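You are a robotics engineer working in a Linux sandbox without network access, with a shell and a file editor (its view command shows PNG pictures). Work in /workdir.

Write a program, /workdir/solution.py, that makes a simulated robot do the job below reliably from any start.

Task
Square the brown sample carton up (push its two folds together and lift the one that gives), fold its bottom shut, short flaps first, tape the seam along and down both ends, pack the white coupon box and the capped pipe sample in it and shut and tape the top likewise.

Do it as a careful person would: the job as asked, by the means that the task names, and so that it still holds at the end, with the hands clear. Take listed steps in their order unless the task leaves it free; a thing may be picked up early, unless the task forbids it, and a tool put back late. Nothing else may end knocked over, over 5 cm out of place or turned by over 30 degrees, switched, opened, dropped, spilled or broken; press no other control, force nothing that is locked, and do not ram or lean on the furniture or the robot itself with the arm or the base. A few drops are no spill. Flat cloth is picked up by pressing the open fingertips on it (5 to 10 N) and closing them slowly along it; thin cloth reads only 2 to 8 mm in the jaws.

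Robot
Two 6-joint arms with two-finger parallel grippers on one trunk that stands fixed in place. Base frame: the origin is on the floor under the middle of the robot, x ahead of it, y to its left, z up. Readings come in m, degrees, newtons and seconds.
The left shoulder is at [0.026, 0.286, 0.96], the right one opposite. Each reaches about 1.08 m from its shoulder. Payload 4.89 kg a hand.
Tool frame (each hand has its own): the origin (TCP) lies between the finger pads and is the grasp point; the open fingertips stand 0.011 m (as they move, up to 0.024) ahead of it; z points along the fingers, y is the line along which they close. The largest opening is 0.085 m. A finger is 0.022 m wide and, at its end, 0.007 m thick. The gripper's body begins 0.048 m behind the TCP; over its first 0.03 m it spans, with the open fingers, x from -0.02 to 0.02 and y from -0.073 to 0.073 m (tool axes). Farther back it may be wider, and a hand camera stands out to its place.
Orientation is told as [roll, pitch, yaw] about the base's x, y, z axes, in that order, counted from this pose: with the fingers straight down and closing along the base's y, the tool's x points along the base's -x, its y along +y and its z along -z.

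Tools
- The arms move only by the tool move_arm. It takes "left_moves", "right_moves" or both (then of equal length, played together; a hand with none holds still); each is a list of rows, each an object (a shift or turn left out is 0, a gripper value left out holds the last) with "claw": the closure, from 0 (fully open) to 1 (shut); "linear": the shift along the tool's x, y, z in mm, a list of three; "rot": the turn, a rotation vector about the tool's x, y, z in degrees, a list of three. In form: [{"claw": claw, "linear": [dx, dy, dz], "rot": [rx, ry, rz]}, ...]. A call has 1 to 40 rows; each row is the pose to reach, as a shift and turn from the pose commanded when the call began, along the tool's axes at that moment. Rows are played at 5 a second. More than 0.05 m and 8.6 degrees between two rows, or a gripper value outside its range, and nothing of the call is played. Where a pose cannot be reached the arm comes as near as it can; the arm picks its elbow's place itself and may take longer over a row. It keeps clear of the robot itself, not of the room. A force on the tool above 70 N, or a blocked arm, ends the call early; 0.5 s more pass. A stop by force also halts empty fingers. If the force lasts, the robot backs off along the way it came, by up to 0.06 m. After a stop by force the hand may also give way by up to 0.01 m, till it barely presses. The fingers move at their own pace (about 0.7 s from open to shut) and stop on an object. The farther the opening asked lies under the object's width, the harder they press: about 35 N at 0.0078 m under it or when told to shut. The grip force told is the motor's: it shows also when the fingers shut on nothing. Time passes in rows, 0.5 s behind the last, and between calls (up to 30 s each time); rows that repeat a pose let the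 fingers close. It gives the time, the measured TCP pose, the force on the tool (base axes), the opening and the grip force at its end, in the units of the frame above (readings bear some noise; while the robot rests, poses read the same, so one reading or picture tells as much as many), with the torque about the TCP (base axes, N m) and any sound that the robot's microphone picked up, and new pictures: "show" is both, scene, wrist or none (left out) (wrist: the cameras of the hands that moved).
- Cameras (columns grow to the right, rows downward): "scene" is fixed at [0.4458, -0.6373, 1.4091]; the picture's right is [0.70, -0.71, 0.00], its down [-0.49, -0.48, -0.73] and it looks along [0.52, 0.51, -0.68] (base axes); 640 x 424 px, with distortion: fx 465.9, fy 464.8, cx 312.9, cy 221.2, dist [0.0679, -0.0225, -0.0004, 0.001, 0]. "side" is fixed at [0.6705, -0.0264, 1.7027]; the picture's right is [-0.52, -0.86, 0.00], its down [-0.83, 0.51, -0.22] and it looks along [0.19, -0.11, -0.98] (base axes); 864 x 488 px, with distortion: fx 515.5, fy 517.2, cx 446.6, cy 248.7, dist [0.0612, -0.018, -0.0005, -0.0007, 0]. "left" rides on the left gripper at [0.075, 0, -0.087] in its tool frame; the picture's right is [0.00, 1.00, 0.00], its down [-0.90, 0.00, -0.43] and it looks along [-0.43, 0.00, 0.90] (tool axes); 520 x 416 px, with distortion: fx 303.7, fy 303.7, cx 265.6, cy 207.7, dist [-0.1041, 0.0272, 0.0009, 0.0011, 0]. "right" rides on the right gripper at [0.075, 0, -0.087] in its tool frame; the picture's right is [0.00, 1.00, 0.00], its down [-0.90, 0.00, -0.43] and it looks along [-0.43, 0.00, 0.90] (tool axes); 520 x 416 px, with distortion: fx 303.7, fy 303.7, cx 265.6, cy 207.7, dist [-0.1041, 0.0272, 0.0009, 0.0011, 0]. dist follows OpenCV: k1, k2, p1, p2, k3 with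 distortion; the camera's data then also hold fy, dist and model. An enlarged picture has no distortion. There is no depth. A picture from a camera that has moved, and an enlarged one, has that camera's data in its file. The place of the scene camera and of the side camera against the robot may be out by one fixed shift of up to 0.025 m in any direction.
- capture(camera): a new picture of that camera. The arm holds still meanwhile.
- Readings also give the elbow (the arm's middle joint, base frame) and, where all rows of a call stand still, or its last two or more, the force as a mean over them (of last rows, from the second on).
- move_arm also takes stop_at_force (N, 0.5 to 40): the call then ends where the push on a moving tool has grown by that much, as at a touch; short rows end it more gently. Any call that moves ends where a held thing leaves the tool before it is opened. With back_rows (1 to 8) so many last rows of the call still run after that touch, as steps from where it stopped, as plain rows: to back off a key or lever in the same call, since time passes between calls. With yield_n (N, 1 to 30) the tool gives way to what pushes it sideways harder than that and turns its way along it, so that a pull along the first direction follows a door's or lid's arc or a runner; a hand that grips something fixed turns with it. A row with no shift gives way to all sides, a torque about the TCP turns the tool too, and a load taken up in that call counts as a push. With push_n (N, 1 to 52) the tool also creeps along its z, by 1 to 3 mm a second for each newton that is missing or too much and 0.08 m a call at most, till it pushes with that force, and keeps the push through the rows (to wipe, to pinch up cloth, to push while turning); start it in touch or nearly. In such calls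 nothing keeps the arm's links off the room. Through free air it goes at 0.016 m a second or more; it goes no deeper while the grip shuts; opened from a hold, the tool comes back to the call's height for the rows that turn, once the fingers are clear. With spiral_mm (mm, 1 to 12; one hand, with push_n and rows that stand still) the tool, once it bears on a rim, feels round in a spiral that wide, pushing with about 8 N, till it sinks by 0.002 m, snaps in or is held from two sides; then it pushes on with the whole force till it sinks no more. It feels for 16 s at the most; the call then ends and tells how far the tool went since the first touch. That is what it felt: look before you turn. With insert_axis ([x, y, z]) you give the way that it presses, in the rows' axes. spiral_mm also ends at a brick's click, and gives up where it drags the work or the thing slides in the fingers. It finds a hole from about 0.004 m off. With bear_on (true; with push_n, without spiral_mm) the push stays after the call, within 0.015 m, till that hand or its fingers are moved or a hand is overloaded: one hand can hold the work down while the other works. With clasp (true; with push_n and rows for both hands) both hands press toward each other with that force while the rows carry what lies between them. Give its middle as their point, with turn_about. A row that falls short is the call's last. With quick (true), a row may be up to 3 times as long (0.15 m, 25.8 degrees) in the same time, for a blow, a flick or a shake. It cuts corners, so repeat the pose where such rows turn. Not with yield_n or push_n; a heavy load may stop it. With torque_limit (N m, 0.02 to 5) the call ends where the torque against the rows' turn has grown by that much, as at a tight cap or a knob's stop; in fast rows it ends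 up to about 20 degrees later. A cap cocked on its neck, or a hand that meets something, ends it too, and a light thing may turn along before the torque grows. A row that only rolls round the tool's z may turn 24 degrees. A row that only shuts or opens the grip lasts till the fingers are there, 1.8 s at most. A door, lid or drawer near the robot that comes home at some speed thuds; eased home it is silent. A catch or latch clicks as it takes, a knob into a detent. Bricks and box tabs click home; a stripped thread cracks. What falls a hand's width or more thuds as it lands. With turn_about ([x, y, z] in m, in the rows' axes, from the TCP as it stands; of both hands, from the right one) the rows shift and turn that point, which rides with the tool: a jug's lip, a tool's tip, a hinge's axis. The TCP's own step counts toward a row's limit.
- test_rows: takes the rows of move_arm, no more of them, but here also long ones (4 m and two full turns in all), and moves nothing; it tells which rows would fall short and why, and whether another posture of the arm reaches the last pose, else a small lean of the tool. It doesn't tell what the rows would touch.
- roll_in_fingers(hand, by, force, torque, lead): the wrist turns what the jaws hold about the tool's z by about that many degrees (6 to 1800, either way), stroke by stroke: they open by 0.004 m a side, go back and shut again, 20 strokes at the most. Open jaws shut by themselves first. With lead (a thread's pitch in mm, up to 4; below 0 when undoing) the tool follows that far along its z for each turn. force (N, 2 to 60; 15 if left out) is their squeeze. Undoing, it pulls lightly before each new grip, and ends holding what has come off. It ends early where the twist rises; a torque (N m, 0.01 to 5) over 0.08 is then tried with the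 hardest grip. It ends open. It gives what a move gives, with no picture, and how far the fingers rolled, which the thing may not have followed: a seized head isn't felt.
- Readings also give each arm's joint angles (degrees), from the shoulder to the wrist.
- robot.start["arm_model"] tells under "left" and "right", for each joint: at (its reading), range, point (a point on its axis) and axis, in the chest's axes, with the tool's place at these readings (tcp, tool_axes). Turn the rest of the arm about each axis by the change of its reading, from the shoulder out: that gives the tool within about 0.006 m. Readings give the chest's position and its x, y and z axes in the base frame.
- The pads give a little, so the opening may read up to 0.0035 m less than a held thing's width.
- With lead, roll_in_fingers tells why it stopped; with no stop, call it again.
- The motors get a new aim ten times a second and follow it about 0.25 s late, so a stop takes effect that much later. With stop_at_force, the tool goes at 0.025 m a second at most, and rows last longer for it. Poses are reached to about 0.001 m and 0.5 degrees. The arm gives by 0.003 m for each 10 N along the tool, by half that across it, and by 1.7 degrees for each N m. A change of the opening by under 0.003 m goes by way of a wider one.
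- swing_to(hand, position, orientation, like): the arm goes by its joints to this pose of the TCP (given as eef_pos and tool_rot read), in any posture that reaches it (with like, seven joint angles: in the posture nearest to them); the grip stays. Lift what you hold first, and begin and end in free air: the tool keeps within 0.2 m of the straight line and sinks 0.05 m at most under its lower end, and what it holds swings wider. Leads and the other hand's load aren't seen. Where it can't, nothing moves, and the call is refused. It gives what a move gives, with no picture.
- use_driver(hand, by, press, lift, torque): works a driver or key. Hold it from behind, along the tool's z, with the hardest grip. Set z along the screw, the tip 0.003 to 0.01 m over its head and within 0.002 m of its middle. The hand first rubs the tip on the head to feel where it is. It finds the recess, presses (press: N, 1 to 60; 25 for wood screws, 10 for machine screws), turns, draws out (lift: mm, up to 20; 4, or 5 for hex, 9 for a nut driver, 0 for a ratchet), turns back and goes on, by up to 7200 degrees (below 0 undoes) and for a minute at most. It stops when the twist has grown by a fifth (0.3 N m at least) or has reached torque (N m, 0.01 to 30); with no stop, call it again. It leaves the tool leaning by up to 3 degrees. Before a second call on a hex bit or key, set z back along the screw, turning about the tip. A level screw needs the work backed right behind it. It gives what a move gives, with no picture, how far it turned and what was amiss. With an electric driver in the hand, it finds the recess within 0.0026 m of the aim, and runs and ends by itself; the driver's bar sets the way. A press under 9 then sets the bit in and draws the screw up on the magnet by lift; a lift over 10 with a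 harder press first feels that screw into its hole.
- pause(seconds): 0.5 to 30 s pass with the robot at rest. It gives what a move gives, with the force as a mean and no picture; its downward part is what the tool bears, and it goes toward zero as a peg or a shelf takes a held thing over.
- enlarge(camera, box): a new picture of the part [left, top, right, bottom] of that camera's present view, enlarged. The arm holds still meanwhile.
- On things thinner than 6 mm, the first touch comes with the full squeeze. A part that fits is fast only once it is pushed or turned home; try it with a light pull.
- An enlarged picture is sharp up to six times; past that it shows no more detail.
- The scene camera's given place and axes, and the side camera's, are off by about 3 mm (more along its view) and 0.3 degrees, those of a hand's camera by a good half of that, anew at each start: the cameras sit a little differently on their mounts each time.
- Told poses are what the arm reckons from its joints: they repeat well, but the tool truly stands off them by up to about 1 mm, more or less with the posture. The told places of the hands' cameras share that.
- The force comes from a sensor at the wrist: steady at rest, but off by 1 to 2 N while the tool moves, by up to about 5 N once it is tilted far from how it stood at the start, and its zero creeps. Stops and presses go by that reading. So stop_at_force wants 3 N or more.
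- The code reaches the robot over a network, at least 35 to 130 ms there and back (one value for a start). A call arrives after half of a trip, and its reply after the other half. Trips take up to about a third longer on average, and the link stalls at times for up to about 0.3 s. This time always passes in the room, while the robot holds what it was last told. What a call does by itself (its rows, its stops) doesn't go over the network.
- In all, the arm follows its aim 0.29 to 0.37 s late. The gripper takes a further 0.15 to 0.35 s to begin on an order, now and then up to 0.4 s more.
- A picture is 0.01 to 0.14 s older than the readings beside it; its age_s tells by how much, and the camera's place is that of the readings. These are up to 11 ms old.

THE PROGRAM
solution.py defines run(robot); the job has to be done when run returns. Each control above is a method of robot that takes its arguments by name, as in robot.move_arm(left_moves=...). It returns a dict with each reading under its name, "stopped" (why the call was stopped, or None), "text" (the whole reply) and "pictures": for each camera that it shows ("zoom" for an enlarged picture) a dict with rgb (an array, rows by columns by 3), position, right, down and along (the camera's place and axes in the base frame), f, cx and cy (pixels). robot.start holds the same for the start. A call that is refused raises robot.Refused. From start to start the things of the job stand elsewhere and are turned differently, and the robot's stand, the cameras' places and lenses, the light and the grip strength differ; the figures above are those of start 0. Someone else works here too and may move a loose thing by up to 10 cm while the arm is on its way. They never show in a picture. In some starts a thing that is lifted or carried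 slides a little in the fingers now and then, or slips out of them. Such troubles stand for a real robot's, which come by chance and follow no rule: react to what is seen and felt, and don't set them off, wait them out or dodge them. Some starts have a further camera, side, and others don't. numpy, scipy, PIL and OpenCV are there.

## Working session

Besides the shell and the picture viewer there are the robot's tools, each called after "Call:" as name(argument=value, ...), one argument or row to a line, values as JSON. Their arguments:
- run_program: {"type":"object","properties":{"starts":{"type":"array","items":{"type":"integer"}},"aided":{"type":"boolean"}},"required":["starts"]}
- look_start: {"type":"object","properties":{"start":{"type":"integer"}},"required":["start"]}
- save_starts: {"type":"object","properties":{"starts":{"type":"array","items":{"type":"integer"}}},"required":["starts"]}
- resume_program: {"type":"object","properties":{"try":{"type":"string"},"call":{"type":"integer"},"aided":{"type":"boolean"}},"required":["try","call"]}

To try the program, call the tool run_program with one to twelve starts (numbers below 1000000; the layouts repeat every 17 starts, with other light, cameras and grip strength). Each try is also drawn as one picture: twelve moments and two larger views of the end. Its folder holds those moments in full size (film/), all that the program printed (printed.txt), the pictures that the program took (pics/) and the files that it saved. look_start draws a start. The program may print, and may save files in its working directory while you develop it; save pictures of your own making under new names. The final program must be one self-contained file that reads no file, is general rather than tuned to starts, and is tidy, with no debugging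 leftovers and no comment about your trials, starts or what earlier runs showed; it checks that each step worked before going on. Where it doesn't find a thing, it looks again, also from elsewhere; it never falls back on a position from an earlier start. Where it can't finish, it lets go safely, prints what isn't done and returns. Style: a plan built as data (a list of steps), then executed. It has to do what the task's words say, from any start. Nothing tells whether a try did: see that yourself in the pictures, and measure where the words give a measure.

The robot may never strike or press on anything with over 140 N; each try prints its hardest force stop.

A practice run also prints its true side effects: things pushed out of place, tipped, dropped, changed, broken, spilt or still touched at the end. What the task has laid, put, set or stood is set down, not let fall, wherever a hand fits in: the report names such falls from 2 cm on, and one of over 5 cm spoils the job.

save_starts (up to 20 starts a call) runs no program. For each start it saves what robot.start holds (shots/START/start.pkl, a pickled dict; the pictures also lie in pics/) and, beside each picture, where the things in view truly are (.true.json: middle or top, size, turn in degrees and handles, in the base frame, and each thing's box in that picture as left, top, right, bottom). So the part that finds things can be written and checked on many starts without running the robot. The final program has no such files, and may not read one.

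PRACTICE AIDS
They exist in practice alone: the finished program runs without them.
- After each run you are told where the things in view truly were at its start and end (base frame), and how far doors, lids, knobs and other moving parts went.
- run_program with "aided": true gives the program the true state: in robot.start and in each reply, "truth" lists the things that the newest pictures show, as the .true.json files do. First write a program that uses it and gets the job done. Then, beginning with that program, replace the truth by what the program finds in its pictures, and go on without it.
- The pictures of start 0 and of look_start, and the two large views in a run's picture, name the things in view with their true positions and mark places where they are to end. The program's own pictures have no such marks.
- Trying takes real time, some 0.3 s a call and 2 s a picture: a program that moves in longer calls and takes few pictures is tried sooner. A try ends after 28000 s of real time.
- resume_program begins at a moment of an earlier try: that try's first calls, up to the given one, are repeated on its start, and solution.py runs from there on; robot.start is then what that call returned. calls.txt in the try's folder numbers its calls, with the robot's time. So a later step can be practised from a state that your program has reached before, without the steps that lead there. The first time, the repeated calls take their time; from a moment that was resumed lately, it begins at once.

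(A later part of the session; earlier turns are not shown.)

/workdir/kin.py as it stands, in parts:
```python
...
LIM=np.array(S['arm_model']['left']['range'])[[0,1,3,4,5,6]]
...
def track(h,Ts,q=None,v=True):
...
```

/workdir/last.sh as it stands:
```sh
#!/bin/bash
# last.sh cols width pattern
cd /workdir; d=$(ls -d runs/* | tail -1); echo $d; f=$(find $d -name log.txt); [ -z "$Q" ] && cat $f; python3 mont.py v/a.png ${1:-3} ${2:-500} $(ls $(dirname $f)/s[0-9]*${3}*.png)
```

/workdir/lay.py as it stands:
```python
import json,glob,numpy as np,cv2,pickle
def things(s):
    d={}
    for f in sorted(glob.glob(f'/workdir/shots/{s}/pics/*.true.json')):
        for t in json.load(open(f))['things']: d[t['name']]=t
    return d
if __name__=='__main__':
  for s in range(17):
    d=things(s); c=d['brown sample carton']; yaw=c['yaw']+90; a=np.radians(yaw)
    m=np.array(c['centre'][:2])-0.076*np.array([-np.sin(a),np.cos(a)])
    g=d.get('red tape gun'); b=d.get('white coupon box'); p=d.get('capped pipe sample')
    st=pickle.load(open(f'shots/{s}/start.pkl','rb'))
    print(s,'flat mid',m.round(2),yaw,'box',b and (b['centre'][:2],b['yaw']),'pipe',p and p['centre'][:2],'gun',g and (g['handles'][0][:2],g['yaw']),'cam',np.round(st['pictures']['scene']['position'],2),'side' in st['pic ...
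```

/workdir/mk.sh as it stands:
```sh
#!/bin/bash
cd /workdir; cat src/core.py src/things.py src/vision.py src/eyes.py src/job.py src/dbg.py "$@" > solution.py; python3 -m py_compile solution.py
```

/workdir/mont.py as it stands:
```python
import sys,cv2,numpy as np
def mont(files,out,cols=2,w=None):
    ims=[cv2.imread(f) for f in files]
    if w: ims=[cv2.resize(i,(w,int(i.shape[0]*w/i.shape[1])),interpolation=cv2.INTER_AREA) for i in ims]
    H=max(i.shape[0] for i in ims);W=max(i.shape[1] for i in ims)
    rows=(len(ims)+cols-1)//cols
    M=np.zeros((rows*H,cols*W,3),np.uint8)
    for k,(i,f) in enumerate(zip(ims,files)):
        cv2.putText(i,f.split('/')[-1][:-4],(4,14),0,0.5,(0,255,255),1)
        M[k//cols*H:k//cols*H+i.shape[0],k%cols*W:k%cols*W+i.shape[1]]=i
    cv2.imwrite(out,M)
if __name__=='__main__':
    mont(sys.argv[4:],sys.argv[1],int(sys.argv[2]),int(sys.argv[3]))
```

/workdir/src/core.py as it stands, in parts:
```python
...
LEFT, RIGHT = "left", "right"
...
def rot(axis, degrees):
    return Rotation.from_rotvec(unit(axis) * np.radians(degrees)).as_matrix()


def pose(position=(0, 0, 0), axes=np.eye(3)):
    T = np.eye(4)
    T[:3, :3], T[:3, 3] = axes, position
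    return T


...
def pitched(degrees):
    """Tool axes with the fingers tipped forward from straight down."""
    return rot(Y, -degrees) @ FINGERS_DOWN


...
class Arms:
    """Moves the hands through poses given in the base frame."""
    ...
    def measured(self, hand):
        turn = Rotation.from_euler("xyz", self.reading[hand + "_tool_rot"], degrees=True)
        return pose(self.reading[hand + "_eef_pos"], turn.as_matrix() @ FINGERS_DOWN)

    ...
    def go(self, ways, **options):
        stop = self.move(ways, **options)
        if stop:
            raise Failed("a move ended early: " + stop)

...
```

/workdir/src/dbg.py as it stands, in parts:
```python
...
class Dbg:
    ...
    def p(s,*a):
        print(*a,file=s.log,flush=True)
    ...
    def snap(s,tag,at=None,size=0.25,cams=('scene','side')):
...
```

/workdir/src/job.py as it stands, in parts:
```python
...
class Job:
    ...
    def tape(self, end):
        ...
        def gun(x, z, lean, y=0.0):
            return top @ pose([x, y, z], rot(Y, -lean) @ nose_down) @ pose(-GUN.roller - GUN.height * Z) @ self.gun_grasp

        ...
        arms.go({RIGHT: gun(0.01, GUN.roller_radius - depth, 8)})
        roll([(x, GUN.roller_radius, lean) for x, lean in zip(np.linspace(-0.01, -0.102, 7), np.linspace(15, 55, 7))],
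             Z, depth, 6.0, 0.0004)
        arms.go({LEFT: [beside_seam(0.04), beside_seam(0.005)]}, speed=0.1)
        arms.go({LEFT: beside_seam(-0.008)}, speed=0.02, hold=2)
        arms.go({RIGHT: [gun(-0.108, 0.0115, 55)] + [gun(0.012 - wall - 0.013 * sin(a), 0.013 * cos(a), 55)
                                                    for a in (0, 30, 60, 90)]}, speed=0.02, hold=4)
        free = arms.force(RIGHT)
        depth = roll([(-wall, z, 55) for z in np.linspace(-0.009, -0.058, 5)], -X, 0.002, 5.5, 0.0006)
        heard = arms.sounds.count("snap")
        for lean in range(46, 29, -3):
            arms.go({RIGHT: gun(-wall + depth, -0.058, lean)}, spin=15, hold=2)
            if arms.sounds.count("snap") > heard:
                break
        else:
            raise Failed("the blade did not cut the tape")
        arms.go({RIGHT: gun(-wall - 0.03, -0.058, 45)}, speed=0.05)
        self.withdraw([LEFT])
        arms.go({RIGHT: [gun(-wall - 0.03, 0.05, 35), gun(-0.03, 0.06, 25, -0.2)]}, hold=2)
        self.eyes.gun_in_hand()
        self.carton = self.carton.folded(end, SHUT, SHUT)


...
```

Call:
resume_program(
  try="021_start0",
  call=138,
  aided=true,
)

```text
start 0: the program ran to its end; ended at 330 s after 12 calls; force stops 0; side effects: sample carton front bottom is still touched; tape gun is still touched; picture: runs/022_start0/film.png
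truly, at the start (base frame, m): brown sample carton middle [0.806, -0.149, 0.742], turned -80.0 degrees; white coupon box middle [0.887, 0.082, 0.756], turned -154.0 degrees; brown sample carton inside top [0.763, -0.156, 0.818], turned -80.0 degrees; capped pipe sample middle [0.86, 0.173, 0.762], turned 8.0 degrees; brown sample carton front bottom flap middle [0.719, -0.163, 0.742], turned to 0.0 degrees (shut 90.0, open 0.0); brown sample carton back bottom flap middle [0.744, -0.311, 0.751], turned to 0.0 degrees (shut 90.0, open 0.0); brown sample carton left bottom flap middle [0.717, -0.128, 0.748], turned to 0.0 degrees (shut 90.0, open 0.0); brown sample carton right bottom flap middle [0.754, -0.345, 0.744], turned to -0.0 degrees (shut 90.0, open 0.0); brown sample carton left wall middle [0.801, -0.114, 0.748], turned to 2.0 degrees (shut 90.0, open 0.0); brown sample carton back wall middle [0.832, -0.296, 0.751], turned to 178.0 degrees (shut 90.0, open 0.0); brown sample carton right wall middle [0.838, -0.331, 0.744], turned to 2.0 degrees (shut 90.0, open 0.0); brown sample carton left top flap middle [0.884, -0.1, 0.748], turned to 0.0 degrees (shut 90.0, open 0.0); brown sample carton front top flap middle [0.894, -0.134, 0.742], turned to 0.0 degrees (shut 90.0, open 0.0); brown sample carton back top flap middle [0.919, -0.281, 0.751], turned to 0.0 degrees (shut 90.0, open 0.0)
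truly, at the end (base frame, m): brown sample carton middle [0.737, 0.03, 0.866], turned 179.0 degrees; white coupon box middle [0.806, 0.196, 0.756], turned -180.0 degrees; brown sample carton inside top [0.736, -0.046, 0.911], turned 179.0 degrees; capped pipe sample middle [0.687, 0.193, 0.762], turned 9.0 degrees; brown sample carton front bottom flap middle [0.737, -0.008, 0.917], turned to 90.3 degrees (shut 90.0, open 0.0); brown sample carton left bottom flap middle [0.809, -0.047, 0.913], turned to 90.0 degrees (shut 90.0, open 0.0); brown sample carton back bottom flap middle [0.735, -0.085, 0.917], turned to 90.2 degrees (shut 90.0, open 0.0); red tape gun middle [0.559, -0.044, 0.996], turned 0.0 degrees; brown sample carton right bottom flap middle [0.662, -0.046, 0.913], turned to 90.0 degrees (shut 90.0, open 0.0); brown sample carton left wall middle [0.847, -0.048, 0.866], turned to 89.6 degrees (shut 90.0, open 0.0); brown sample carton back wall middle [0.734, -0.123, 0.866], turned to 90.4 degrees (shut 90.0, open 0.0); brown sample carton right wall middle [0.624, -0.045, 0.866], turned to 89.6 degrees (shut 90.0, open 0.0); brown sample carton front top flap middle [0.737, 0.03, 0.778], turned to 1.2 degrees (shut 90.0, open 0.0); brown sample carton left top flap middle [0.847, -0.048, 0.781], turned to 0.0 degrees (shut 90.0, open 0.0); brown sample carton back top flap middle [0.734, -0.123, 0.778], turned to 0.3 degrees (shut 90.0, open 0.0); brown sample carton right top flap middle [0.624, -0.045, 0.781], turned to -0.0 degrees (shut 90.0, open 0.0)
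truly, parts that move: brown sample carton front bottom flap turns from 90 (shut) to 0 (open) degrees: 0 at the start, -0.1 to 90.3 on the way, 90.3 at the end; brown sample carton back bottom flap turns from 90 (shut) to 0 (open) degrees: 0 at the start, 0 to 90.3 on the way, 90.2 at the end; brown sample carton left bottom flap turns from 90 (shut) to 0 (open) degrees: 0 at the start, -1.7 to 158.3 on the way, 90 at the end; brown sample carton right bottom flap turns from 90 (shut) to 0 (open) degrees: -0 at the start, -0.8 to 157.2 on the way, 90 at the end; brown sample carton left wall turns from 90 (shut) to 0 (open) degrees: 2 at the start, 2 to 135 on the way, 89.6 at the end; brown sample carton back wall turns from 90 (shut) to 0 (open) degrees: 178 at the start, 45 to 178 on the way, 90.4 at the end; brown sample carton right wall turns from 90 (shut) to 0 (open) degrees: 2 at the start, 2 to 135 on the way, 89.6 at the end; brown sample carton left top flap turns from 90 (shut) to 0 (open) degrees: 0 at the start, 0 to 0 on the way, 0 at the end
```

```bash
cd /workdir && ./last.sh 3 520
```

```text
runs/022_start0
  snap a #2 W=89.6 bb=90 fb=90 ft=1 lb=90 rb=90 C[737,31,866] y179 t90
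[ 0.611  -0.0453  0.8533]
#3  L[756,-6,934] F[-2.2,0.0,18.7] o85.5 R[486,-42,1012] F[-3.0,0.4,-4.4] o22.4 W=89.6 bb=90 fb=90 ft=1 lb=90 rb=90 C[737,31,866] y179 t90
49 [0.1, 1.13, 0.13]
  snap a #4 W=89.6 bb=90 fb=90 ft=1 lb=90 rb=90 C[737,31,866] y179 t90
#5  L[756,-6,934] F[-2.2,0.3,18.7] o85.5 R[494,-42,1019] F[-3.3,0.5,-4.2] o22.4 W=89.6 bb=90 fb=90 ft=1 lb=90 rb=90 C[737,31,866] y179 t90
46 [0.12, 1.04, 0.08]
  snap a #6 W=89.6 bb=90 fb=90 ft=1 lb=90 rb=90 C[737,31,866] y179 t90
#7  L[756,-6,934] F[-1.7,0.0,18.7] o85.5 R[499,-43,1025] F[-4.8,0.4,-3.2] o22.4 | heard: snap W=89.6 bb=90 fb=90 ft=1 lb=90 rb=90 C[737,31,866] y179 t90
44 [0.06, 0.93, 0.01]
  snap a #8 W=89.6 bb=90 fb=90 ft=1 lb=90 rb=90 C[737,31,866] y179 t90
#9  L[756,-6,934] F[-1.5,0.0,18.2] o85.5 R[504,-42,1029] F[-7.3,0.9,-1.4] o22.4 W=89.6 bb=90 fb=90 ft=1 lb=90 rb=90 C[737,31,866] y179 t90
42 [0.02, 0.95, -0.05]
  snap a #10 W=89.6 bb=90 fb=90 ft=1 lb=90 rb=90 C[737,31,866] y179 t90
#11  L[756,-6,934] F[0.1,-0.5,18.2] o85.5 R[509,-42,1034] F[-8.9,0.7,0.5] o22.4 W=89.6 bb=90 fb=90 ft=1 lb=90 rb=90 C[737,30,866] y179 t90
40 [0.04, 0.98, -0.06]
  snap a #12 W=89.6 bb=90 fb=90 ft=1 lb=90 rb=90 C[737,30,866] y179 t90
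```

View /workdir/v/a.png

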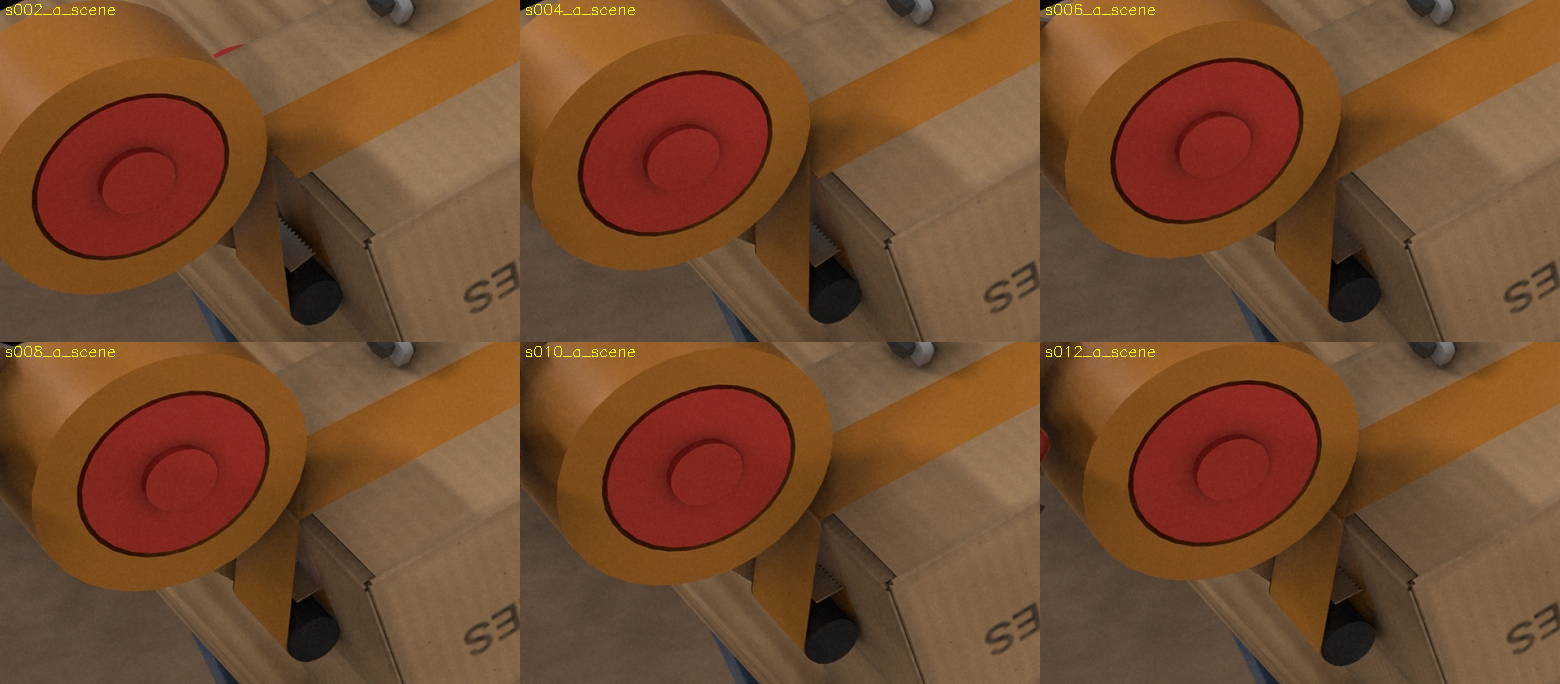

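View /workdir/v/b.png

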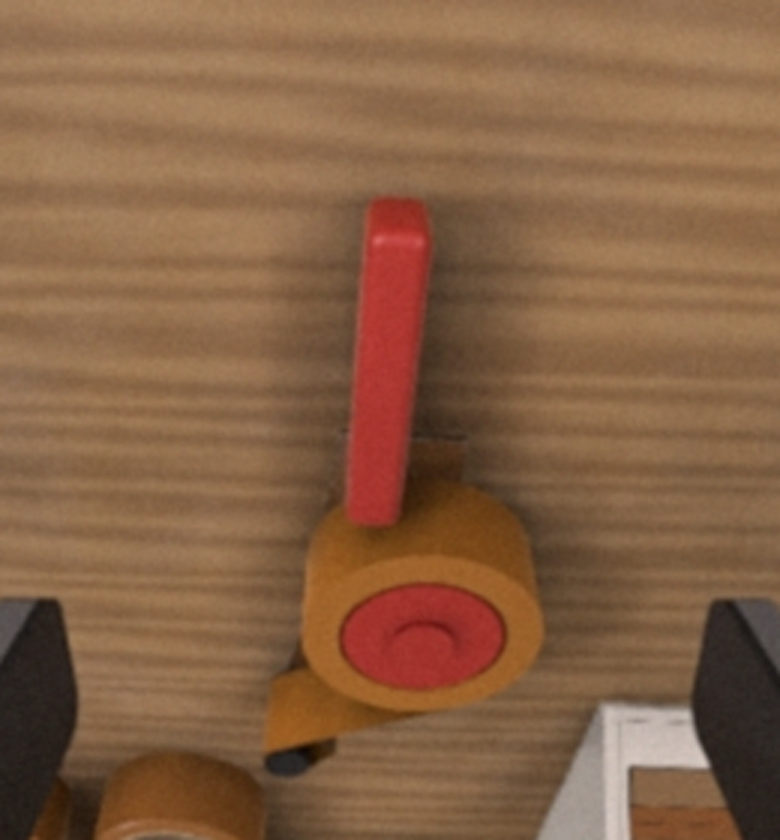

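```bash
cd /workdir && cat > exp/e15.py <<'EOF'
def run(robot):
    R=Dbg(robot); A=Arms(R)
    R.snap('a',[0.6,-0.045,0.9],0.1,cams=('scene',))
    T=A.measured(RIGHT)
    for d in (0.015,0.03,0.05,0.07):
        A.go({RIGHT:pose(-X*d)@T},speed=0.03,hold=3)
        R.snap('a',[0.6,-0.045,0.9],0.1,cams=('scene',))
    R.p(A.reading['text'])
EOF
./mk.sh exp/e15.py
```

```text
(no output)
```

Call:
resume_program(
  try="021_start0",
  call=144,
)

```text
start 0: the program ran to its end; ended at 338 s after 10 calls; force stops 0; side effects: sample carton front bottom is still touched; tape gun is still touched; picture: runs/023_start0/film.png
truly, at the start (base frame, m): brown sample carton middle [0.806, -0.149, 0.742], turned -80.0 degrees; white coupon box middle [0.887, 0.082, 0.756], turned -154.0 degrees; brown sample carton inside top [0.763, -0.156, 0.818], turned -80.0 degrees; capped pipe sample middle [0.86, 0.173, 0.762], turned 8.0 degrees; brown sample carton front bottom flap middle [0.719, -0.163, 0.742], turned to 0.0 degrees (shut 90.0, open 0.0); brown sample carton back bottom flap middle [0.744, -0.311, 0.751], turned to 0.0 degrees (shut 90.0, open 0.0); brown sample carton left bottom flap middle [0.717, -0.128, 0.748], turned to 0.0 degrees (shut 90.0, open 0.0); brown sample carton right bottom flap middle [0.754, -0.345, 0.744], turned to -0.0 degrees (shut 90.0, open 0.0); brown sample carton left wall middle [0.801, -0.114, 0.748], turned to 2.0 degrees (shut 90.0, open 0.0); brown sample carton back wall middle [0.832, -0.296, 0.751], turned to 178.0 degrees (shut 90.0, open 0.0); brown sample carton right wall middle [0.838, -0.331, 0.744], turned to 2.0 degrees (shut 90.0, open 0.0); brown sample carton left top flap middle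 [0.884, -0.1, 0.748], turned to 0.0 degrees (shut 90.0, open 0.0); brown sample carton front top flap middle [0.894, -0.134, 0.742], turned to 0.0 degrees (shut 90.0, open 0.0); brown sample carton back top flap middle [0.919, -0.281, 0.751], turned to 0.0 degrees (shut 90.0, open 0.0)
truly, at the end (base frame, m): brown sample carton middle [0.741, 0.032, 0.866], turned 180.0 degrees; white coupon box middle [0.806, 0.196, 0.756], turned -180.0 degrees; brown sample carton inside top [0.741, -0.045, 0.911], turned 180.0 degrees; capped pipe sample middle [0.687, 0.193, 0.762], turned 9.0 degrees; brown sample carton front bottom flap middle [0.741, -0.006, 0.917], turned to 90.3 degrees (shut 90.0, open 0.0); brown sample carton left bottom flap middle [0.814, -0.045, 0.913], turned to 90.0 degrees (shut 90.0, open 0.0); brown sample carton back bottom flap middle [0.74, -0.084, 0.917], turned to 90.1 degrees (shut 90.0, open 0.0); red tape gun middle [0.516, -0.045, 1.0], turned 0.0 degrees; brown sample carton right bottom flap middle [0.667, -0.045, 0.913], turned to 90.0 degrees (shut 90.0, open 0.0); brown sample carton left wall middle [0.853, -0.045, 0.866], turned to 89.6 degrees (shut 90.0, open 0.0); brown sample carton back wall middle [0.74, -0.122, 0.866], turned to 90.4 degrees (shut 90.0, open 0.0); brown sample carton right wall middle [0.629, -0.045, 0.866], turned to 89.6 degrees (shut 90.0, open 0.0); brown sample carton back top flap middle [0.74, -0.122, 0.778], turned to -0.5 degrees (shut 90.0, open 0.0); brown sample carton right top flap middle [0.629, -0.045, 0.781], turned to -0.0 degrees (shut 90.0, open 0.0)
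truly, parts that move: brown sample carton front bottom flap turns from 90 (shut) to 0 (open) degrees: 0 at the start, 0 to 90.3 on the way, 90.3 at the end; brown sample carton back bottom flap turns from 90 (shut) to 0 (open) degrees: 0 at the start, 0 to 90.2 on the way, 90.1 at the end; brown sample carton left bottom flap turns from 90 (shut) to 0 (open) degrees: 0 at the start, 0 to 90 on the way, 90 at the end; brown sample carton right bottom flap turns from 90 (shut) to 0 (open) degrees: -0 at the start, -0 to 90 on the way, 90 at the end; brown sample carton left wall turns from 90 (shut) to 0 (open) degrees: 2 at the start, 2 to 89.6 on the way, 89.6 at the end; brown sample carton back wall turns from 90 (shut) to 0 (open) degrees: 178 at the start, 90.4 to 178 on the way, 90.4 at the end; brown sample carton right wall turns from 90 (shut) to 0 (open) degrees: 2 at the start, 2 to 89.6 on the way, 89.6 at the end; brown sample carton left top flap turns from 90 (shut) to 0 (open) degrees: 0 at the start, 0 to 0 on the way, 0 at the end
```

```bash
cd /workdir && ./last.sh 3 520
```

```text
runs/023_start0
  snap a #2 
#3  L[757,-5,933] F[1.4,-0.4,16.7] o86.3 R[526,-44,1046] F[1.1,0.1,-3.9] o22.4 
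  snap a #4 
#5  L[757,-5,933] F[1.3,0.3,16.1] o86.3 R[511,-44,1045] F[1.0,0.5,-4.0] o22.4 
  snap a #6 
#7  L[757,-5,933] F[1.0,0.2,16.3] o86.3 R[491,-44,1044] F[1.5,0.3,-4.0] o22.4 
  snap a #8 
#9  L[757,-5,933] F[0.7,0.5,16.1] o86.3 R[471,-44,1044] F[1.4,0.1,-3.6] o22.4 
  snap a #10 
time_s: 338.2
left_eef_pos: [0.7569, -0.0052, 0.9332]
left_tool_rot: [1.3, -50.4, -91.8]
left_wrist_force: [0.7, 0.5, 16.1]
left_mean force: [0.86, 0.58, 16.04]
left_moment: [-0.15, -0.21, 0.4]
left_opening: 0.0863
left_gripper_force: 3.0
left_joint angles: [8.4, 43.0, 0.0, 77.9, 130.8, 40.4, -78.1]
left_elbow: [0.346, 0.3711, 1.2711]
right_eef_pos: [0.4709, -0.0436, 1.0437]
right_tool_rot: [46.8, 44.3, -54.6]
right_wrist_force: [1.4, 0.1, -3.6]
right_mean force: [1.26, 0.03, -3.63]
right_moment: [-0.02, 0.37, 0.15]
right_opening: 0.0224
right_gripper_force: 34.1
right_joint angles: [7.6, 1.8, 0.0, 135.4, 178.0, 40.3, 101.7]
right_elbow: [0.073, -0.411, 1.3849]
right joints allow a turn about the tool's z of: [70.0, -270.0]
chest position: [-0.0003, 0.0, 0.96]
chest axes: [[1.0, 0.0, 0.0003], [0.0, 1.0, 0.0], [-0.0003, 0.0, 1.0]]
```

View /workdir/v/a.png

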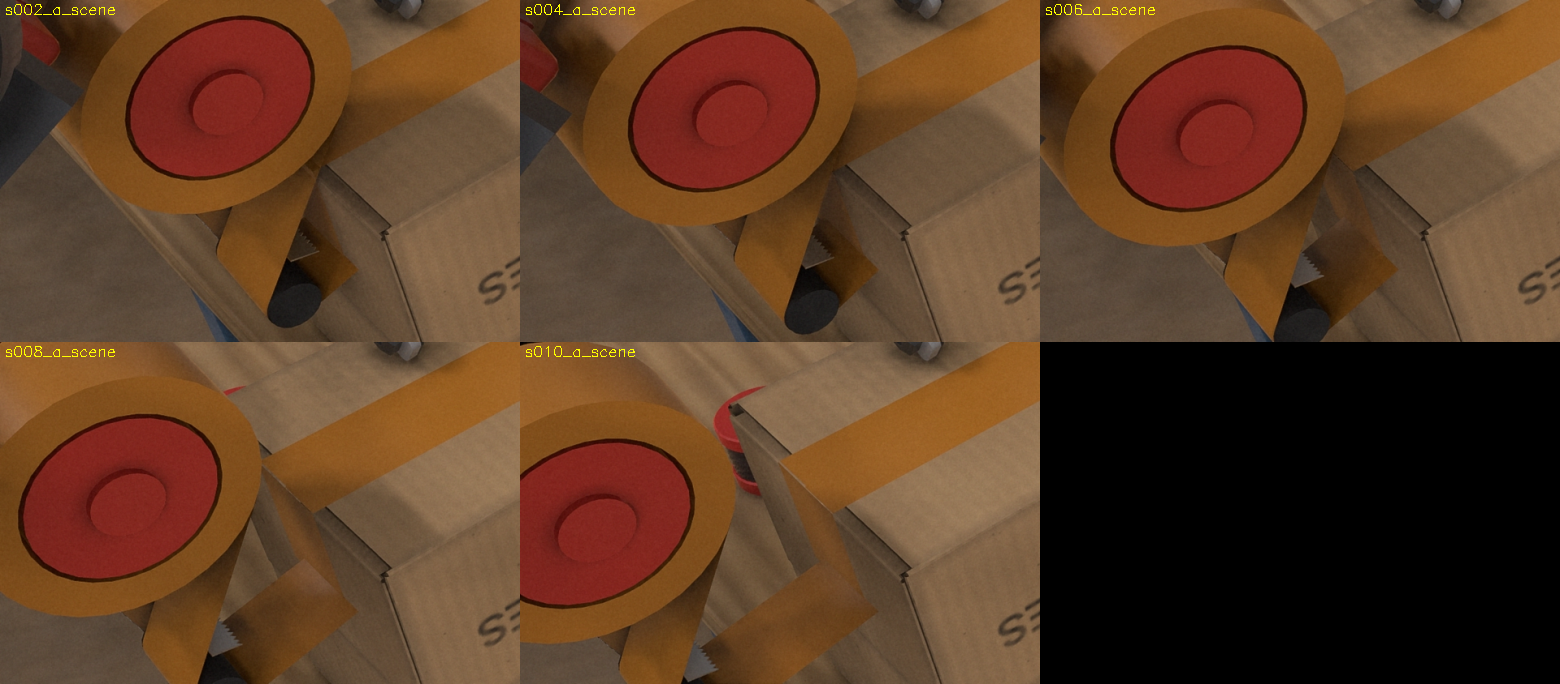

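```bash
cd /workdir && python3 - <<'EOF'
s=open('/workdir/src/job.py').read()
s=s.replace("np.linspace(-0.009, -0.058, 5)","np.linspace(-0.006, -0.048, 4)")
s=s.replace("""        for lean in range(46, 29, -3):
            arms.go({RIGHT: gun(-wall + depth, -0.058, lean)}, spin=15, hold=2)
""","""        for lean in range(47, 32, -2):
            arms.go({RIGHT: gun(depth - wall, np.interp(lean, [33, 45], [-0.034, -0.048]), lean)}, spin=15, hold=2)
""").replace("gun(-wall - 0.03, -0.058, 45)","gun(-wall - 0.03, -0.045, 45)")
open('/workdir/src/job.py','w').write(s)
EOF
./mk.sh exp/debug.py
cat > lg.sh <<'EOF'
#!/bin/bash
# lg.sh [from-pattern] [run-prefix]
cd /workdir; d=$(ls -d runs/${2}* | tail -1); echo $d; sed -n "/${1:-==}/,\$p" $(find $d -name log.txt) | sed 's/the commanded pose is now the measured one//; s/array//'
EOF
chmod +x lg.sh
```

```text
(no output)
```

Call:
run_program(
  starts=[0],
  aided=true,
)

```text
start 0: the program ran to its end; ended at 113 s after 52 calls; force stops 0; side effects: none; picture: runs/024_start0/film.png
truly, at the start (base frame, m): brown sample carton middle [0.806, -0.149, 0.742], turned -80.0 degrees; white coupon box middle [0.887, 0.082, 0.756], turned -154.0 degrees; brown sample carton inside top [0.763, -0.156, 0.818], turned -80.0 degrees; capped pipe sample middle [0.86, 0.173, 0.762], turned 8.0 degrees; brown sample carton front bottom flap middle [0.719, -0.163, 0.742], turned to 0.0 degrees (shut 90.0, open 0.0); brown sample carton back bottom flap middle [0.744, -0.311, 0.751], turned to 0.0 degrees (shut 90.0, open 0.0); brown sample carton left bottom flap middle [0.717, -0.128, 0.748], turned to 0.0 degrees (shut 90.0, open 0.0); brown sample carton right bottom flap middle [0.754, -0.345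, 0.744], turned to -0.0 degrees (shut 90.0, open 0.0); brown sample carton left wall middle [0.801, -0.114, 0.748], turned to 2.0 degrees (shut 90.0, open 0.0); brown sample carton back wall middle [0.832, -0.296, 0.751], turned to 178.0 degrees (shut 90.0, open 0.0); brown sample carton right wall middle [0.838, -0.331, 0.744], turned to 2.0 degrees (shut 90.0, open 0.0); brown sample carton left top flap middle [0.884, -0.1, 0.748], turned to 0.0 degrees (shut 90.0, open 0.0); brown sample carton front top flap middle [0.894, -0.134, 0.742], turned to 0.0 degrees (shut 90.0, open 0.0); brown sample carton back top flap middle [0.919, -0.281, 0.751], turned to 0.0 degrees (shut 90.0, open 0.0)
truly, at the end (base frame, m): brown sample carton middle [0.736, -0.055, 0.742], turned -90.0 degrees; white coupon box middle [0.806, 0.196, 0.756], turned -179.0 degrees; brown sample carton inside top [0.692, -0.055, 0.818], turned -90.0 degrees; capped pipe sample middle [0.687, 0.194, 0.762], turned 8.0 degrees; brown sample carton left bottom flap middle [0.651, -0.003, 0.792], turned to 0.0 degrees (shut 90.0, open 0.0); brown sample carton right bottom flap middle [0.652, -0.225, 0.789], turned to -0.0 degrees (shut 90.0, open 0.0); brown sample carton back bottom flap middle [0.648, -0.173, 0.838], turned to 0.0 degrees (shut 90.0, open 0.0); brown sample carton front bottom flap middle [0.648, -0.055, 0.742], turned to 0.1 degrees (shut 90.0, open 0.0); brown sample carton left wall middle [0.736, -0.002, 0.792], turned to 38.2 degrees (shut 90.0, open 0.0); brown sample carton right wall middle [0.737, -0.225, 0.789], turned to 38.2 degrees (shut 90.0, open 0.0); brown sample carton back wall middle [0.737, -0.172, 0.838], turned to 141.8 degrees (shut 90.0, open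 0.0); brown sample carton left top flap middle [0.821, -0.002, 0.792], turned to 0.0 degrees (shut 90.0, open 0.0); brown sample carton right top flap middle [0.822, -0.224, 0.789], turned to -0.0 degrees (shut 90.0, open 0.0); brown sample carton back top flap middle [0.826, -0.172, 0.838], turned to 0.0 degrees (shut 90.0, open 0.0); brown sample carton front top flap middle [0.825, -0.054, 0.742], turned to 0.3 degrees (shut 90.0, open 0.0); red tape gun middle [0.875, -0.54, 0.769], turned -5.0 degrees
truly, parts that move: brown sample carton front bottom flap turns from 90 (shut) to 0 (open) degrees: 0 at the start, 0 to 0.1 on the way, 0.1 at the end; brown sample carton back bottom flap turns from 90 (shut) to 0 (open) degrees: 0 at the start, 0 to 0 on the way, 0 at the end; brown sample carton left bottom flap turns from 90 (shut) to 0 (open) degrees: 0 at the start, 0 to 0 on the way, 0 at the end; brown sample carton right bottom flap turns from 90 (shut) to 0 (open) degrees: -0 at the start, -0 to -0 on the way, -0 at the end; brown sample carton left wall turns from 90 (shut) to 0 (open) degrees: 2 at the start, 2 to 97.1 on the way, 38.2 at the end; brown sample carton back wall turns from 90 (shut) to 0 (open) degrees: 178 at the start, 82.9 to 178 on the way, 141.8 at the end; brown sample carton right wall turns from 90 (shut) to 0 (open) degrees: 2 at the start, 2 to 97.1 on the way, 38.2 at the end; brown sample carton left top flap turns from 90 (shut) to 0 (open) degrees: 0 at the start, 0 to 0 on the way, 0 at the end
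FAILED set the carton square and stand it bottom up a move ended early: the pose is out of reach
```

```bash
cd /workdir && ./lg.sh '#136'
```

```text
runs/024_start0
```

```bash
cd /workdir && ./lg.sh 'slide the'; cat kin.py | head -60
```

```text
runs/024_start0
== slide the flat carton between the hands
  look9 carton [ 0.819  -0.222   9.1728] [0.36] 2.0 (0.0, 0.0) (0.0, 0.0) err (([ 1.1,  1. , -0.2]), -80.0, 0) 3.0s
#31  L[793,-80,786] F[-0.9,-0.2,0.8] o0.0 R[838,-363,790] F[0.6,0.2,0.9] o0.0 W=2.0 C[806,-149,742] y-80 t0
#32  L[793,-80,775] F[-2.3,0.5,7.5] o0.0 R[838,-364,779] F[-0.8,1.0,11.7] o0.0 W=2.0 C[807,-149,742] y-80 t0
#33  L[732,18,775] F[1.9,-2.0,10.1] o0.0 R[732,-270,779] F[2.4,-4.0,10.4] o0.0 W=2.0 C[736,-53,742] y-89 t0
#34  L[732,18,890] F[-0.7,0.2,0.5] o0.0 R[731,-268,894] F[0.4,0.3,0.7] o0.0 W=2.0 C[736,-53,742] y-90 t0
#35  L[635,150,1160] F[-0.7,-0.6,-0.1] o85.3 R[635,-250,1160] F[0.8,0.6,0.5] o85.3 W=2.0 C[736,-53,742] y-90 t0
  look10 carton [ 0.736 -0.127  0.   ] [0.36] 2.0 (0.0, 0.0) (0.0, 0.0) err (([ 0. ,  1. , -0.2]), -90.0, 0) 3.0s
== push the folds together
#38  L[737,79,793] F[0.4,-1.0,-0.1] o51.2 R[736,-333,793] F[0.0,0.3,0.4] o51.2 W=2.0 C[736,-53,742] y-90 t0
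#39  L[737,79,763] F[0.7,-0.7,-0.7] o51.2 R[736,-333,763] F[-0.4,0.4,-0.1] o51.2 W=2.0 C[736,-53,742] y-90 t0
#40  L[739,68,763] F[-0.1,36.0,2.6] o51.2 R[737,-322,763] F[-0.1,-37.4,0.2] o51.5 W=2.1 C[738,-52,742] y-90 t0
#41  L[739,69,763] F[0.4,36.8,2.3] o51.2 R[737,-320,786] F[-1.0,-36.1,3.9] o51.5 W=10.8 C[738,-52,742] y-90 t0
#42  L[738,69,763] F[1.8,12.1,1.2] o51.2 R[736,-318,796] F[-0.3,-13.3,0.8] o51.5 W=14.7 C[737,-52,742] y-90 t0
#43  L[738,71,762] F[0.7,12.1,-0.4] o51.2 R[737,-281,862] F[-0.5,-12.4,8.3] o51.5 W=44.5 C[737,-51,742] y-90 t0
#44  L[737,75,765] F[-1.1,1.7,-1.6] o51.2 R[736,-223,893] F[-0.2,-1.8,0.4] o51.2 W=74.8 C[736,-53,747] y-90 t2
#45  L[737,76,765] F[-1.1,1.5,-1.5] o51.2 R[736,-167,903] F[-0.4,-1.4,0.0] o51.2 W=97.1 C[736,-53,749] y-90 t2
#46  L[737,68,762] F[0.9,-0.5,0.1] o51.2 R[735,-307,818] F[-0.5,0.4,0.0] o51.2 W=38.2 C[736,-55,742] y-90 t0
#47  L[737,82,763] F[0.6,-0.5,-0.2] o51.2 R[736,-323,818] F[0.2,0.1,-0.4] o51.2 W=38.2 C[736,-55,742] y-90 t0
#48  L[736,83,882] F[-0.1,-1.5,-0.5] o51.2 R[736,-323,938] F[0.0,0.2,-0.3] o51.2 W=38.2 C[736,-55,742] y-90 t0
#49  L[635,150,1160] F[-0.8,-0.7,0.4] o85.3 R[635,-250,1160] F[0.5,0.9,0.1] o85.3 W=38.2 C[736,-55,742] y-90 t0
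  look11 carton [ 0.735 -0.114  0.   ] [0.16 0.13 0.13 0.13 0.14 0.18 0.27 0.15 0.13 0.13 0.13] 40 (0.0, 0.0) (0.0, 0.0) err (([-1. , -1.5, -0.2]), -90.0, 0) 4.9s
== set the carton square and stand it bottom up
#52  L[571,-28,813] F[-1.0,1.3,0.1] o38.0 R[573,-248,831] F[-0.6,-1.7,0.7] o38.0 | right hand out of reach, approached as far as the arm can: row 16 (row 16: joint 4 at its end (1 is at the shoulder); short by 0.021 m and 0.0 degrees) W=38.2 C[736,-55,742] y-90 t0
FAILED Traceback (most recent call last):
  File "solution.py", line 1026, in run
    try: step(job,*args)
         ~~~~^^^^^^^^^^^
  File "solution.py", line 741, in stand_up
    arms.go(for_both(lambda h: [raised(on_flap(h, lying.corner) @ back, z) for z in (0.12, 0)]), claw=0.55, hold=1)
    ~~~~~~~^^^^^^^^^^^^^^^^^^^^^^^^^^^^^^^^^^^^^^^^^^^^^^^^^^^^^^^^^^^^^^^^^^^^^^^^^^^^^^^^^^^^^^^^^^^^^^^^^^^^^^^^
  File "solution.py", line 162, in go
    raise Failed("a move ended early: " + stop)
<run_path>.Failed: a move ended early: the pose is out of reach

import pickle,numpy as np
exec(open('/workdir/src/core.py').read())
np.set_printoptions(precision=3,suppress=True,linewidth=160)
S=pickle.load(open('/workdir/shots/0/start.pkl','rb'))
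def fk(h,q,full=False):
    m=S['arm_model'][h];T=pose([0,0,0.96]);J=[];P=[]
    for i in (0,1,3,4,5,6):
        P.append(apply(T,m['point'][i]));J.append(T[:3,:3]@m['axis'][i])
        T=T@turned(np.eye(4),m['point'][i],m['axis'][i],q[len(P)-1]-m['at'][i])
    u,_,v=np.linalg.svd(np.array(m['tool_axes']).T)
    T=T@pose(m['tcp'],u@v)
    if full: return T,np.array([np.r_[np.cross(a,T[:3,3]-p),a] for a,p in zip(J,P)]).T,np.array(P)
    return T
def q0(h): return np.array(S['arm_model'][h]['at'])[[0,1,3,4,5,6]]
LIM=np.array(S['arm_model']['left']['range'])[[0,1,3,4,5,6]]
def ik(h,T,q):
    q=q.copy()
    for it in range(30):
        F,J,P=fk(h,q,True)
        e=np.r_[T[:3,3]-F[:3,3],F[:3,:3]@np.radians(turn_between(F,T))]
        if np.linalg.norm(e)<2e-4: break
        d=J.T@np.linalg.solve(J@J.T+1e-5*np.eye(6),e)
        d*=min(1,0.3/np.abs(d).max())
        q=np.clip(q+np.degrees(d),LIM[:,0],LIM[:,1])
    return q,np.linalg.norm(e),P
def track(h,Ts,q=None,v=True):
    q=q0(h) if q is None else q;A=fk(h,q)
    for T in Ts:
        n=int(max(np.linalg.norm(T[:3,3]-A[:3,3])/0.04,np.linalg.norm(turn_between(A,T))/8))+1;w=0;mj=0
        for i in range(n):
            qq,e,P=ik(h,blend(A,T,(i+1)/n),q);w=max(w,e);mj=max(mj,abs(qq-q).max());q=qq
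        A=T
        if v: print(h,T[:3,3],'q',q.round(0),'err %.3f/%.3f step %d'%(e,w,mj),'w1',P[3],'w2',P[4])
    return q
```

```bash
cd /workdir && sed -i 's/T=T@turned(np.eye(4),m\[.point.\]\[i\],m\[.axis.\]\[i\],q\[len(P)-1\]-m\[.at.\]\[i\])/T=T@pose(m["point"][i],rot(m["axis"][i],q[len(P)-1]-m["at"][i]))@pose(-np.array(m["point"][i]))/' kin.py && cat > /tmp/k.py <<'EOF'
exec(open('/workdir/kin.py').read())
print(LIM.T)
for p in (68,62,56):
  for x in (0.573,0.59,0.61):
    for y in (-0.25,-0.2):
      T=pose([x,y,0.81],rot(X,50)@pitched(p)); print(p,end=' '); track('right',[T])
for p in (-22,-28,-34):
  for x in (0.74,0.76):
      T=pose([x,-0.1,1.04],pitched(p)); print(p,end=' '); track('right',[T])
EOF
python3 /tmp/k.py; python3 lay.py | head -40
```

```text
[[-170.  -95.    2.  -66. -170. -175.]
 [ 170.  112.  164.  273.  170.  175.]]
68 right [ 0.573 -0.25   0.81 ] q [ -7.  65. 135. 273.  67.  46.] err 0.041/0.041 step 18 w1 [ 0.307 -0.442  0.772] w2 [ 0.322 -0.316  0.772]
68 right [ 0.573 -0.2    0.81 ] q [  3.  64. 132. 272.  76.  49.] err 0.000/0.000 step 18 w1 [ 0.331 -0.398  0.771] w2 [ 0.324 -0.271  0.771]
68 right [ 0.59 -0.25  0.81] q [ -6.  64. 133. 272.  67.  46.] err 0.000/0.000 step 18 w1 [ 0.325 -0.443  0.772] w2 [ 0.34  -0.317  0.772]
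68 right [ 0.59 -0.2   0.81] q [  3.  63. 130. 269.  76.  49.] err 0.000/0.000 step 17 w1 [ 0.348 -0.398  0.771] w2 [ 0.341 -0.271  0.771]
68 right [ 0.61 -0.25  0.81] q [ -6.  63. 130. 268.  68.  46.] err 0.000/0.000 step 17 w1 [ 0.346 -0.443  0.772] w2 [ 0.36  -0.317  0.772]
68 right [ 0.61 -0.2   0.81] q [  3.  62. 128. 266.  76.  49.] err 0.000/0.000 step 17 w1 [ 0.367 -0.398  0.771] w2 [ 0.361 -0.271  0.771]
62 right [ 0.573 -0.25   0.81 ] q [-10.  62. 137. 269.  59.  43.] err 0.000/0.000 step 19 w1 [ 0.303 -0.456  0.789] w2 [ 0.325 -0.331  0.79 ]
62 right [ 0.573 -0.2    0.81 ] q [ -0.  61. 135. 267.  69.  46.] err 0.000/0.000 step 19 w1 [ 0.326 -0.414  0.788] w2 [ 0.327 -0.287  0.789]
62 right [ 0.59 -0.25  0.81] q [ -9.  61. 135. 266.  60.  43.] err 0.000/0.000 step 19 w1 [ 0.321 -0.457  0.789] w2 [ 0.342 -0.331  0.789]
62 right [ 0.59 -0.2   0.81] q [ -0.  60. 132. 264.  69.  46.] err 0.000/0.000 step 18 w1 [ 0.343 -0.414  0.788] w2 [ 0.344 -0.287  0.789]
62 right [ 0.61 -0.25  0.81] q [ -9.  60. 132. 262.  61.  43.] err 0.000/0.000 step 18 w1 [ 0.342 -0.457  0.789] w2 [ 0.362 -0.332  0.789]
62 right [ 0.61 -0.2   0.81] q [ -0.  60. 130. 260.  69.  46.] err 0.000/0.000 step 18 w1 [ 0.364 -0.414  0.788] w2 [ 0.364 -0.287  0.789]
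56 right [ 0.573 -0.25   0.81 ] q [-13.  59. 139. 261.  53.  38.] err 0.000/0.000 step 18 w1 [ 0.3   -0.468  0.808] w2 [ 0.329 -0.344  0.808]
56 right [ 0.573 -0.2    0.81 ] q [ -3.  58. 136. 260.  62.  43.] err 0.000/0.000 step 18 w1 [ 0.324 -0.428  0.806] w2 [ 0.332 -0.301  0.806]
56 right [ 0.59 -0.25  0.81] q [-12.  58. 136. 258.  54.  39.] err 0.000/0.000 step 18 w1 [ 0.319 -0.468  0.808] w2 [ 0.346 -0.344  0.808]
56 right [ 0.59 -0.2   0.81] q [ -3.  57. 134. 257.  62.  43.] err 0.000/0.000 step 17 w1 [ 0.342 -0.428  0.806] w2 [ 0.349 -0.301  0.806]
56 right [ 0.61 -0.25  0.81] q [-11.  57. 134. 254.  54.  39.] err 0.000/0.000 step 17 w1 [ 0.341 -0.469  0.807] w2 [ 0.366 -0.345  0.807]
56 right [ 0.61 -0.2   0.81] q [ -3.  57. 131. 254.  62.  43.] err 0.000/0.000 step 17 w1 [ 0.362 -0.428  0.806] w2 [ 0.369 -0.302  0.806]
-22 right [ 0.74 -0.1   1.04] q [13. 56. 19. 53. 85. 12.] err 0.000/0.000 step 25 w1 [ 0.769 -0.245  1.301] w2 [ 0.74  -0.121  1.301]
-22 right [ 0.76 -0.1   1.04] q [ 13. 112.   2. -58.  85.  12.] err 2.501/2.501 step 123 w1 [ 0.792 -0.245  0.641] w2 [ 0.763 -0.121  0.641]
-28 right [ 0.74 -0.1   1.04] q [ 13. 112.   2. -66.  84.  12.] err 2.670/2.670 step 126 w1 [ 0.792 -0.247  0.641] w2 [ 0.764 -0.123  0.641]
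-28 right [ 0.76 -0.1   1.04] q [ 12. 112.   2. -66.  84.  11.] err 2.669/2.669 step 120 w1 [ 0.793 -0.252  0.641] w2 [ 0.766 -0.128  0.641]
-34 right [ 0.74 -0.1   1.04] q [ 12. 112.   2. -66.  83.  11.] err 2.565/2.565 step 117 w1 [ 0.794 -0.253  0.641] w2 [ 0.766 -0.129  0.641]
-34 right [ 0.76 -0.1   1.04] q [ 12. 112.   2. -66.  84.  10.] err 2.565/2.565 step 101 w1 [ 0.795 -0.26   0.641] w2 [ 0.769 -0.135  0.641]
0 flat mid [ 0.82 -0.22] 10.0 box ([0.887, 0.082], -154.0) pipe [0.86, 0.173] gun None cam [ 0.45 -0.64  1.41] True []
1 flat mid [ 0.82 -0.21] 14.0 box ([0.664, 0.089], -53.0) pipe [0.792, 0.222] gun None cam [0.56 0.45 1.55] True []
2 flat mid [ 0.77 -0.07] -9.0 box ([0.809, 0.193], -103.0) pipe [0.73, 0.247] gun ([0.745, -0.469], 10.0) cam [ 0.99 -0.54  1.5 ] True []
3 flat mid [ 0.72 -0.36] 17.0 box ([0.844, -0.059], 67.0) pipe [0.651, -0.096] gun None cam [0.23 0.12 1.45] True []
4 flat mid [ 0.87 -0.13] 7.0 box ([0.998, 0.248], -28.0) pipe [0.815, 0.23] gun None cam [0.56 0.5  1.57] True []
5 flat mid [ 0.81 -0.14] 35.0 box ([0.888, 0.122], -102.0) pipe [0.744, 0.186] gun ([0.8, -0.525], 26.0) cam [ 0.55 -0.54  1.51] True []
6 flat mid [ 0.77 -0.2 ] -27.0 box ([0.94, 0.062], -16.0) pipe [0.783, 0.182] gun ([0.733, -0.618], 17.0) cam [0.15 0.96 1.82] True []
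7 flat mid [ 0.82 -0.22] 10.0 box ([0.867, 0.025], -179.0) pipe [0.691, 0.097] gun None cam [0.71 0.49 1.44] True []
8 flat mid [ 0.75 -0.16] -22.0 box ([0.692, 0.123], -117.0) pipe [0.913, 0.104] gun ([0.762, -0.491], 26.0) cam [0.32 0.82 1.48] True []
9 flat mid [ 0.83 -0.24] -13.0 box ([0.785, 0.046], -173.0) pipe [0.803, 0.13] gun None cam [ 0.41 -0.61  1.41] True []
10 flat mid [ 0.73 -0.27] -12.0 box ([0.67, 0.033], -72.0) pipe [0.762, 0.198] gun None cam [ 0.57 -0.81  1.34] True []Traceback (most recent call last):
  File "/workdir/lay.py", line 9, in <module>
    d=things(s); c=d['brown sample carton']; yaw=c['yaw']+90; a=np.radians(yaw)
                   ~^^^^^^^^^^^^^^^^^^^^^^^
KeyError: 'brown sample carton'
```

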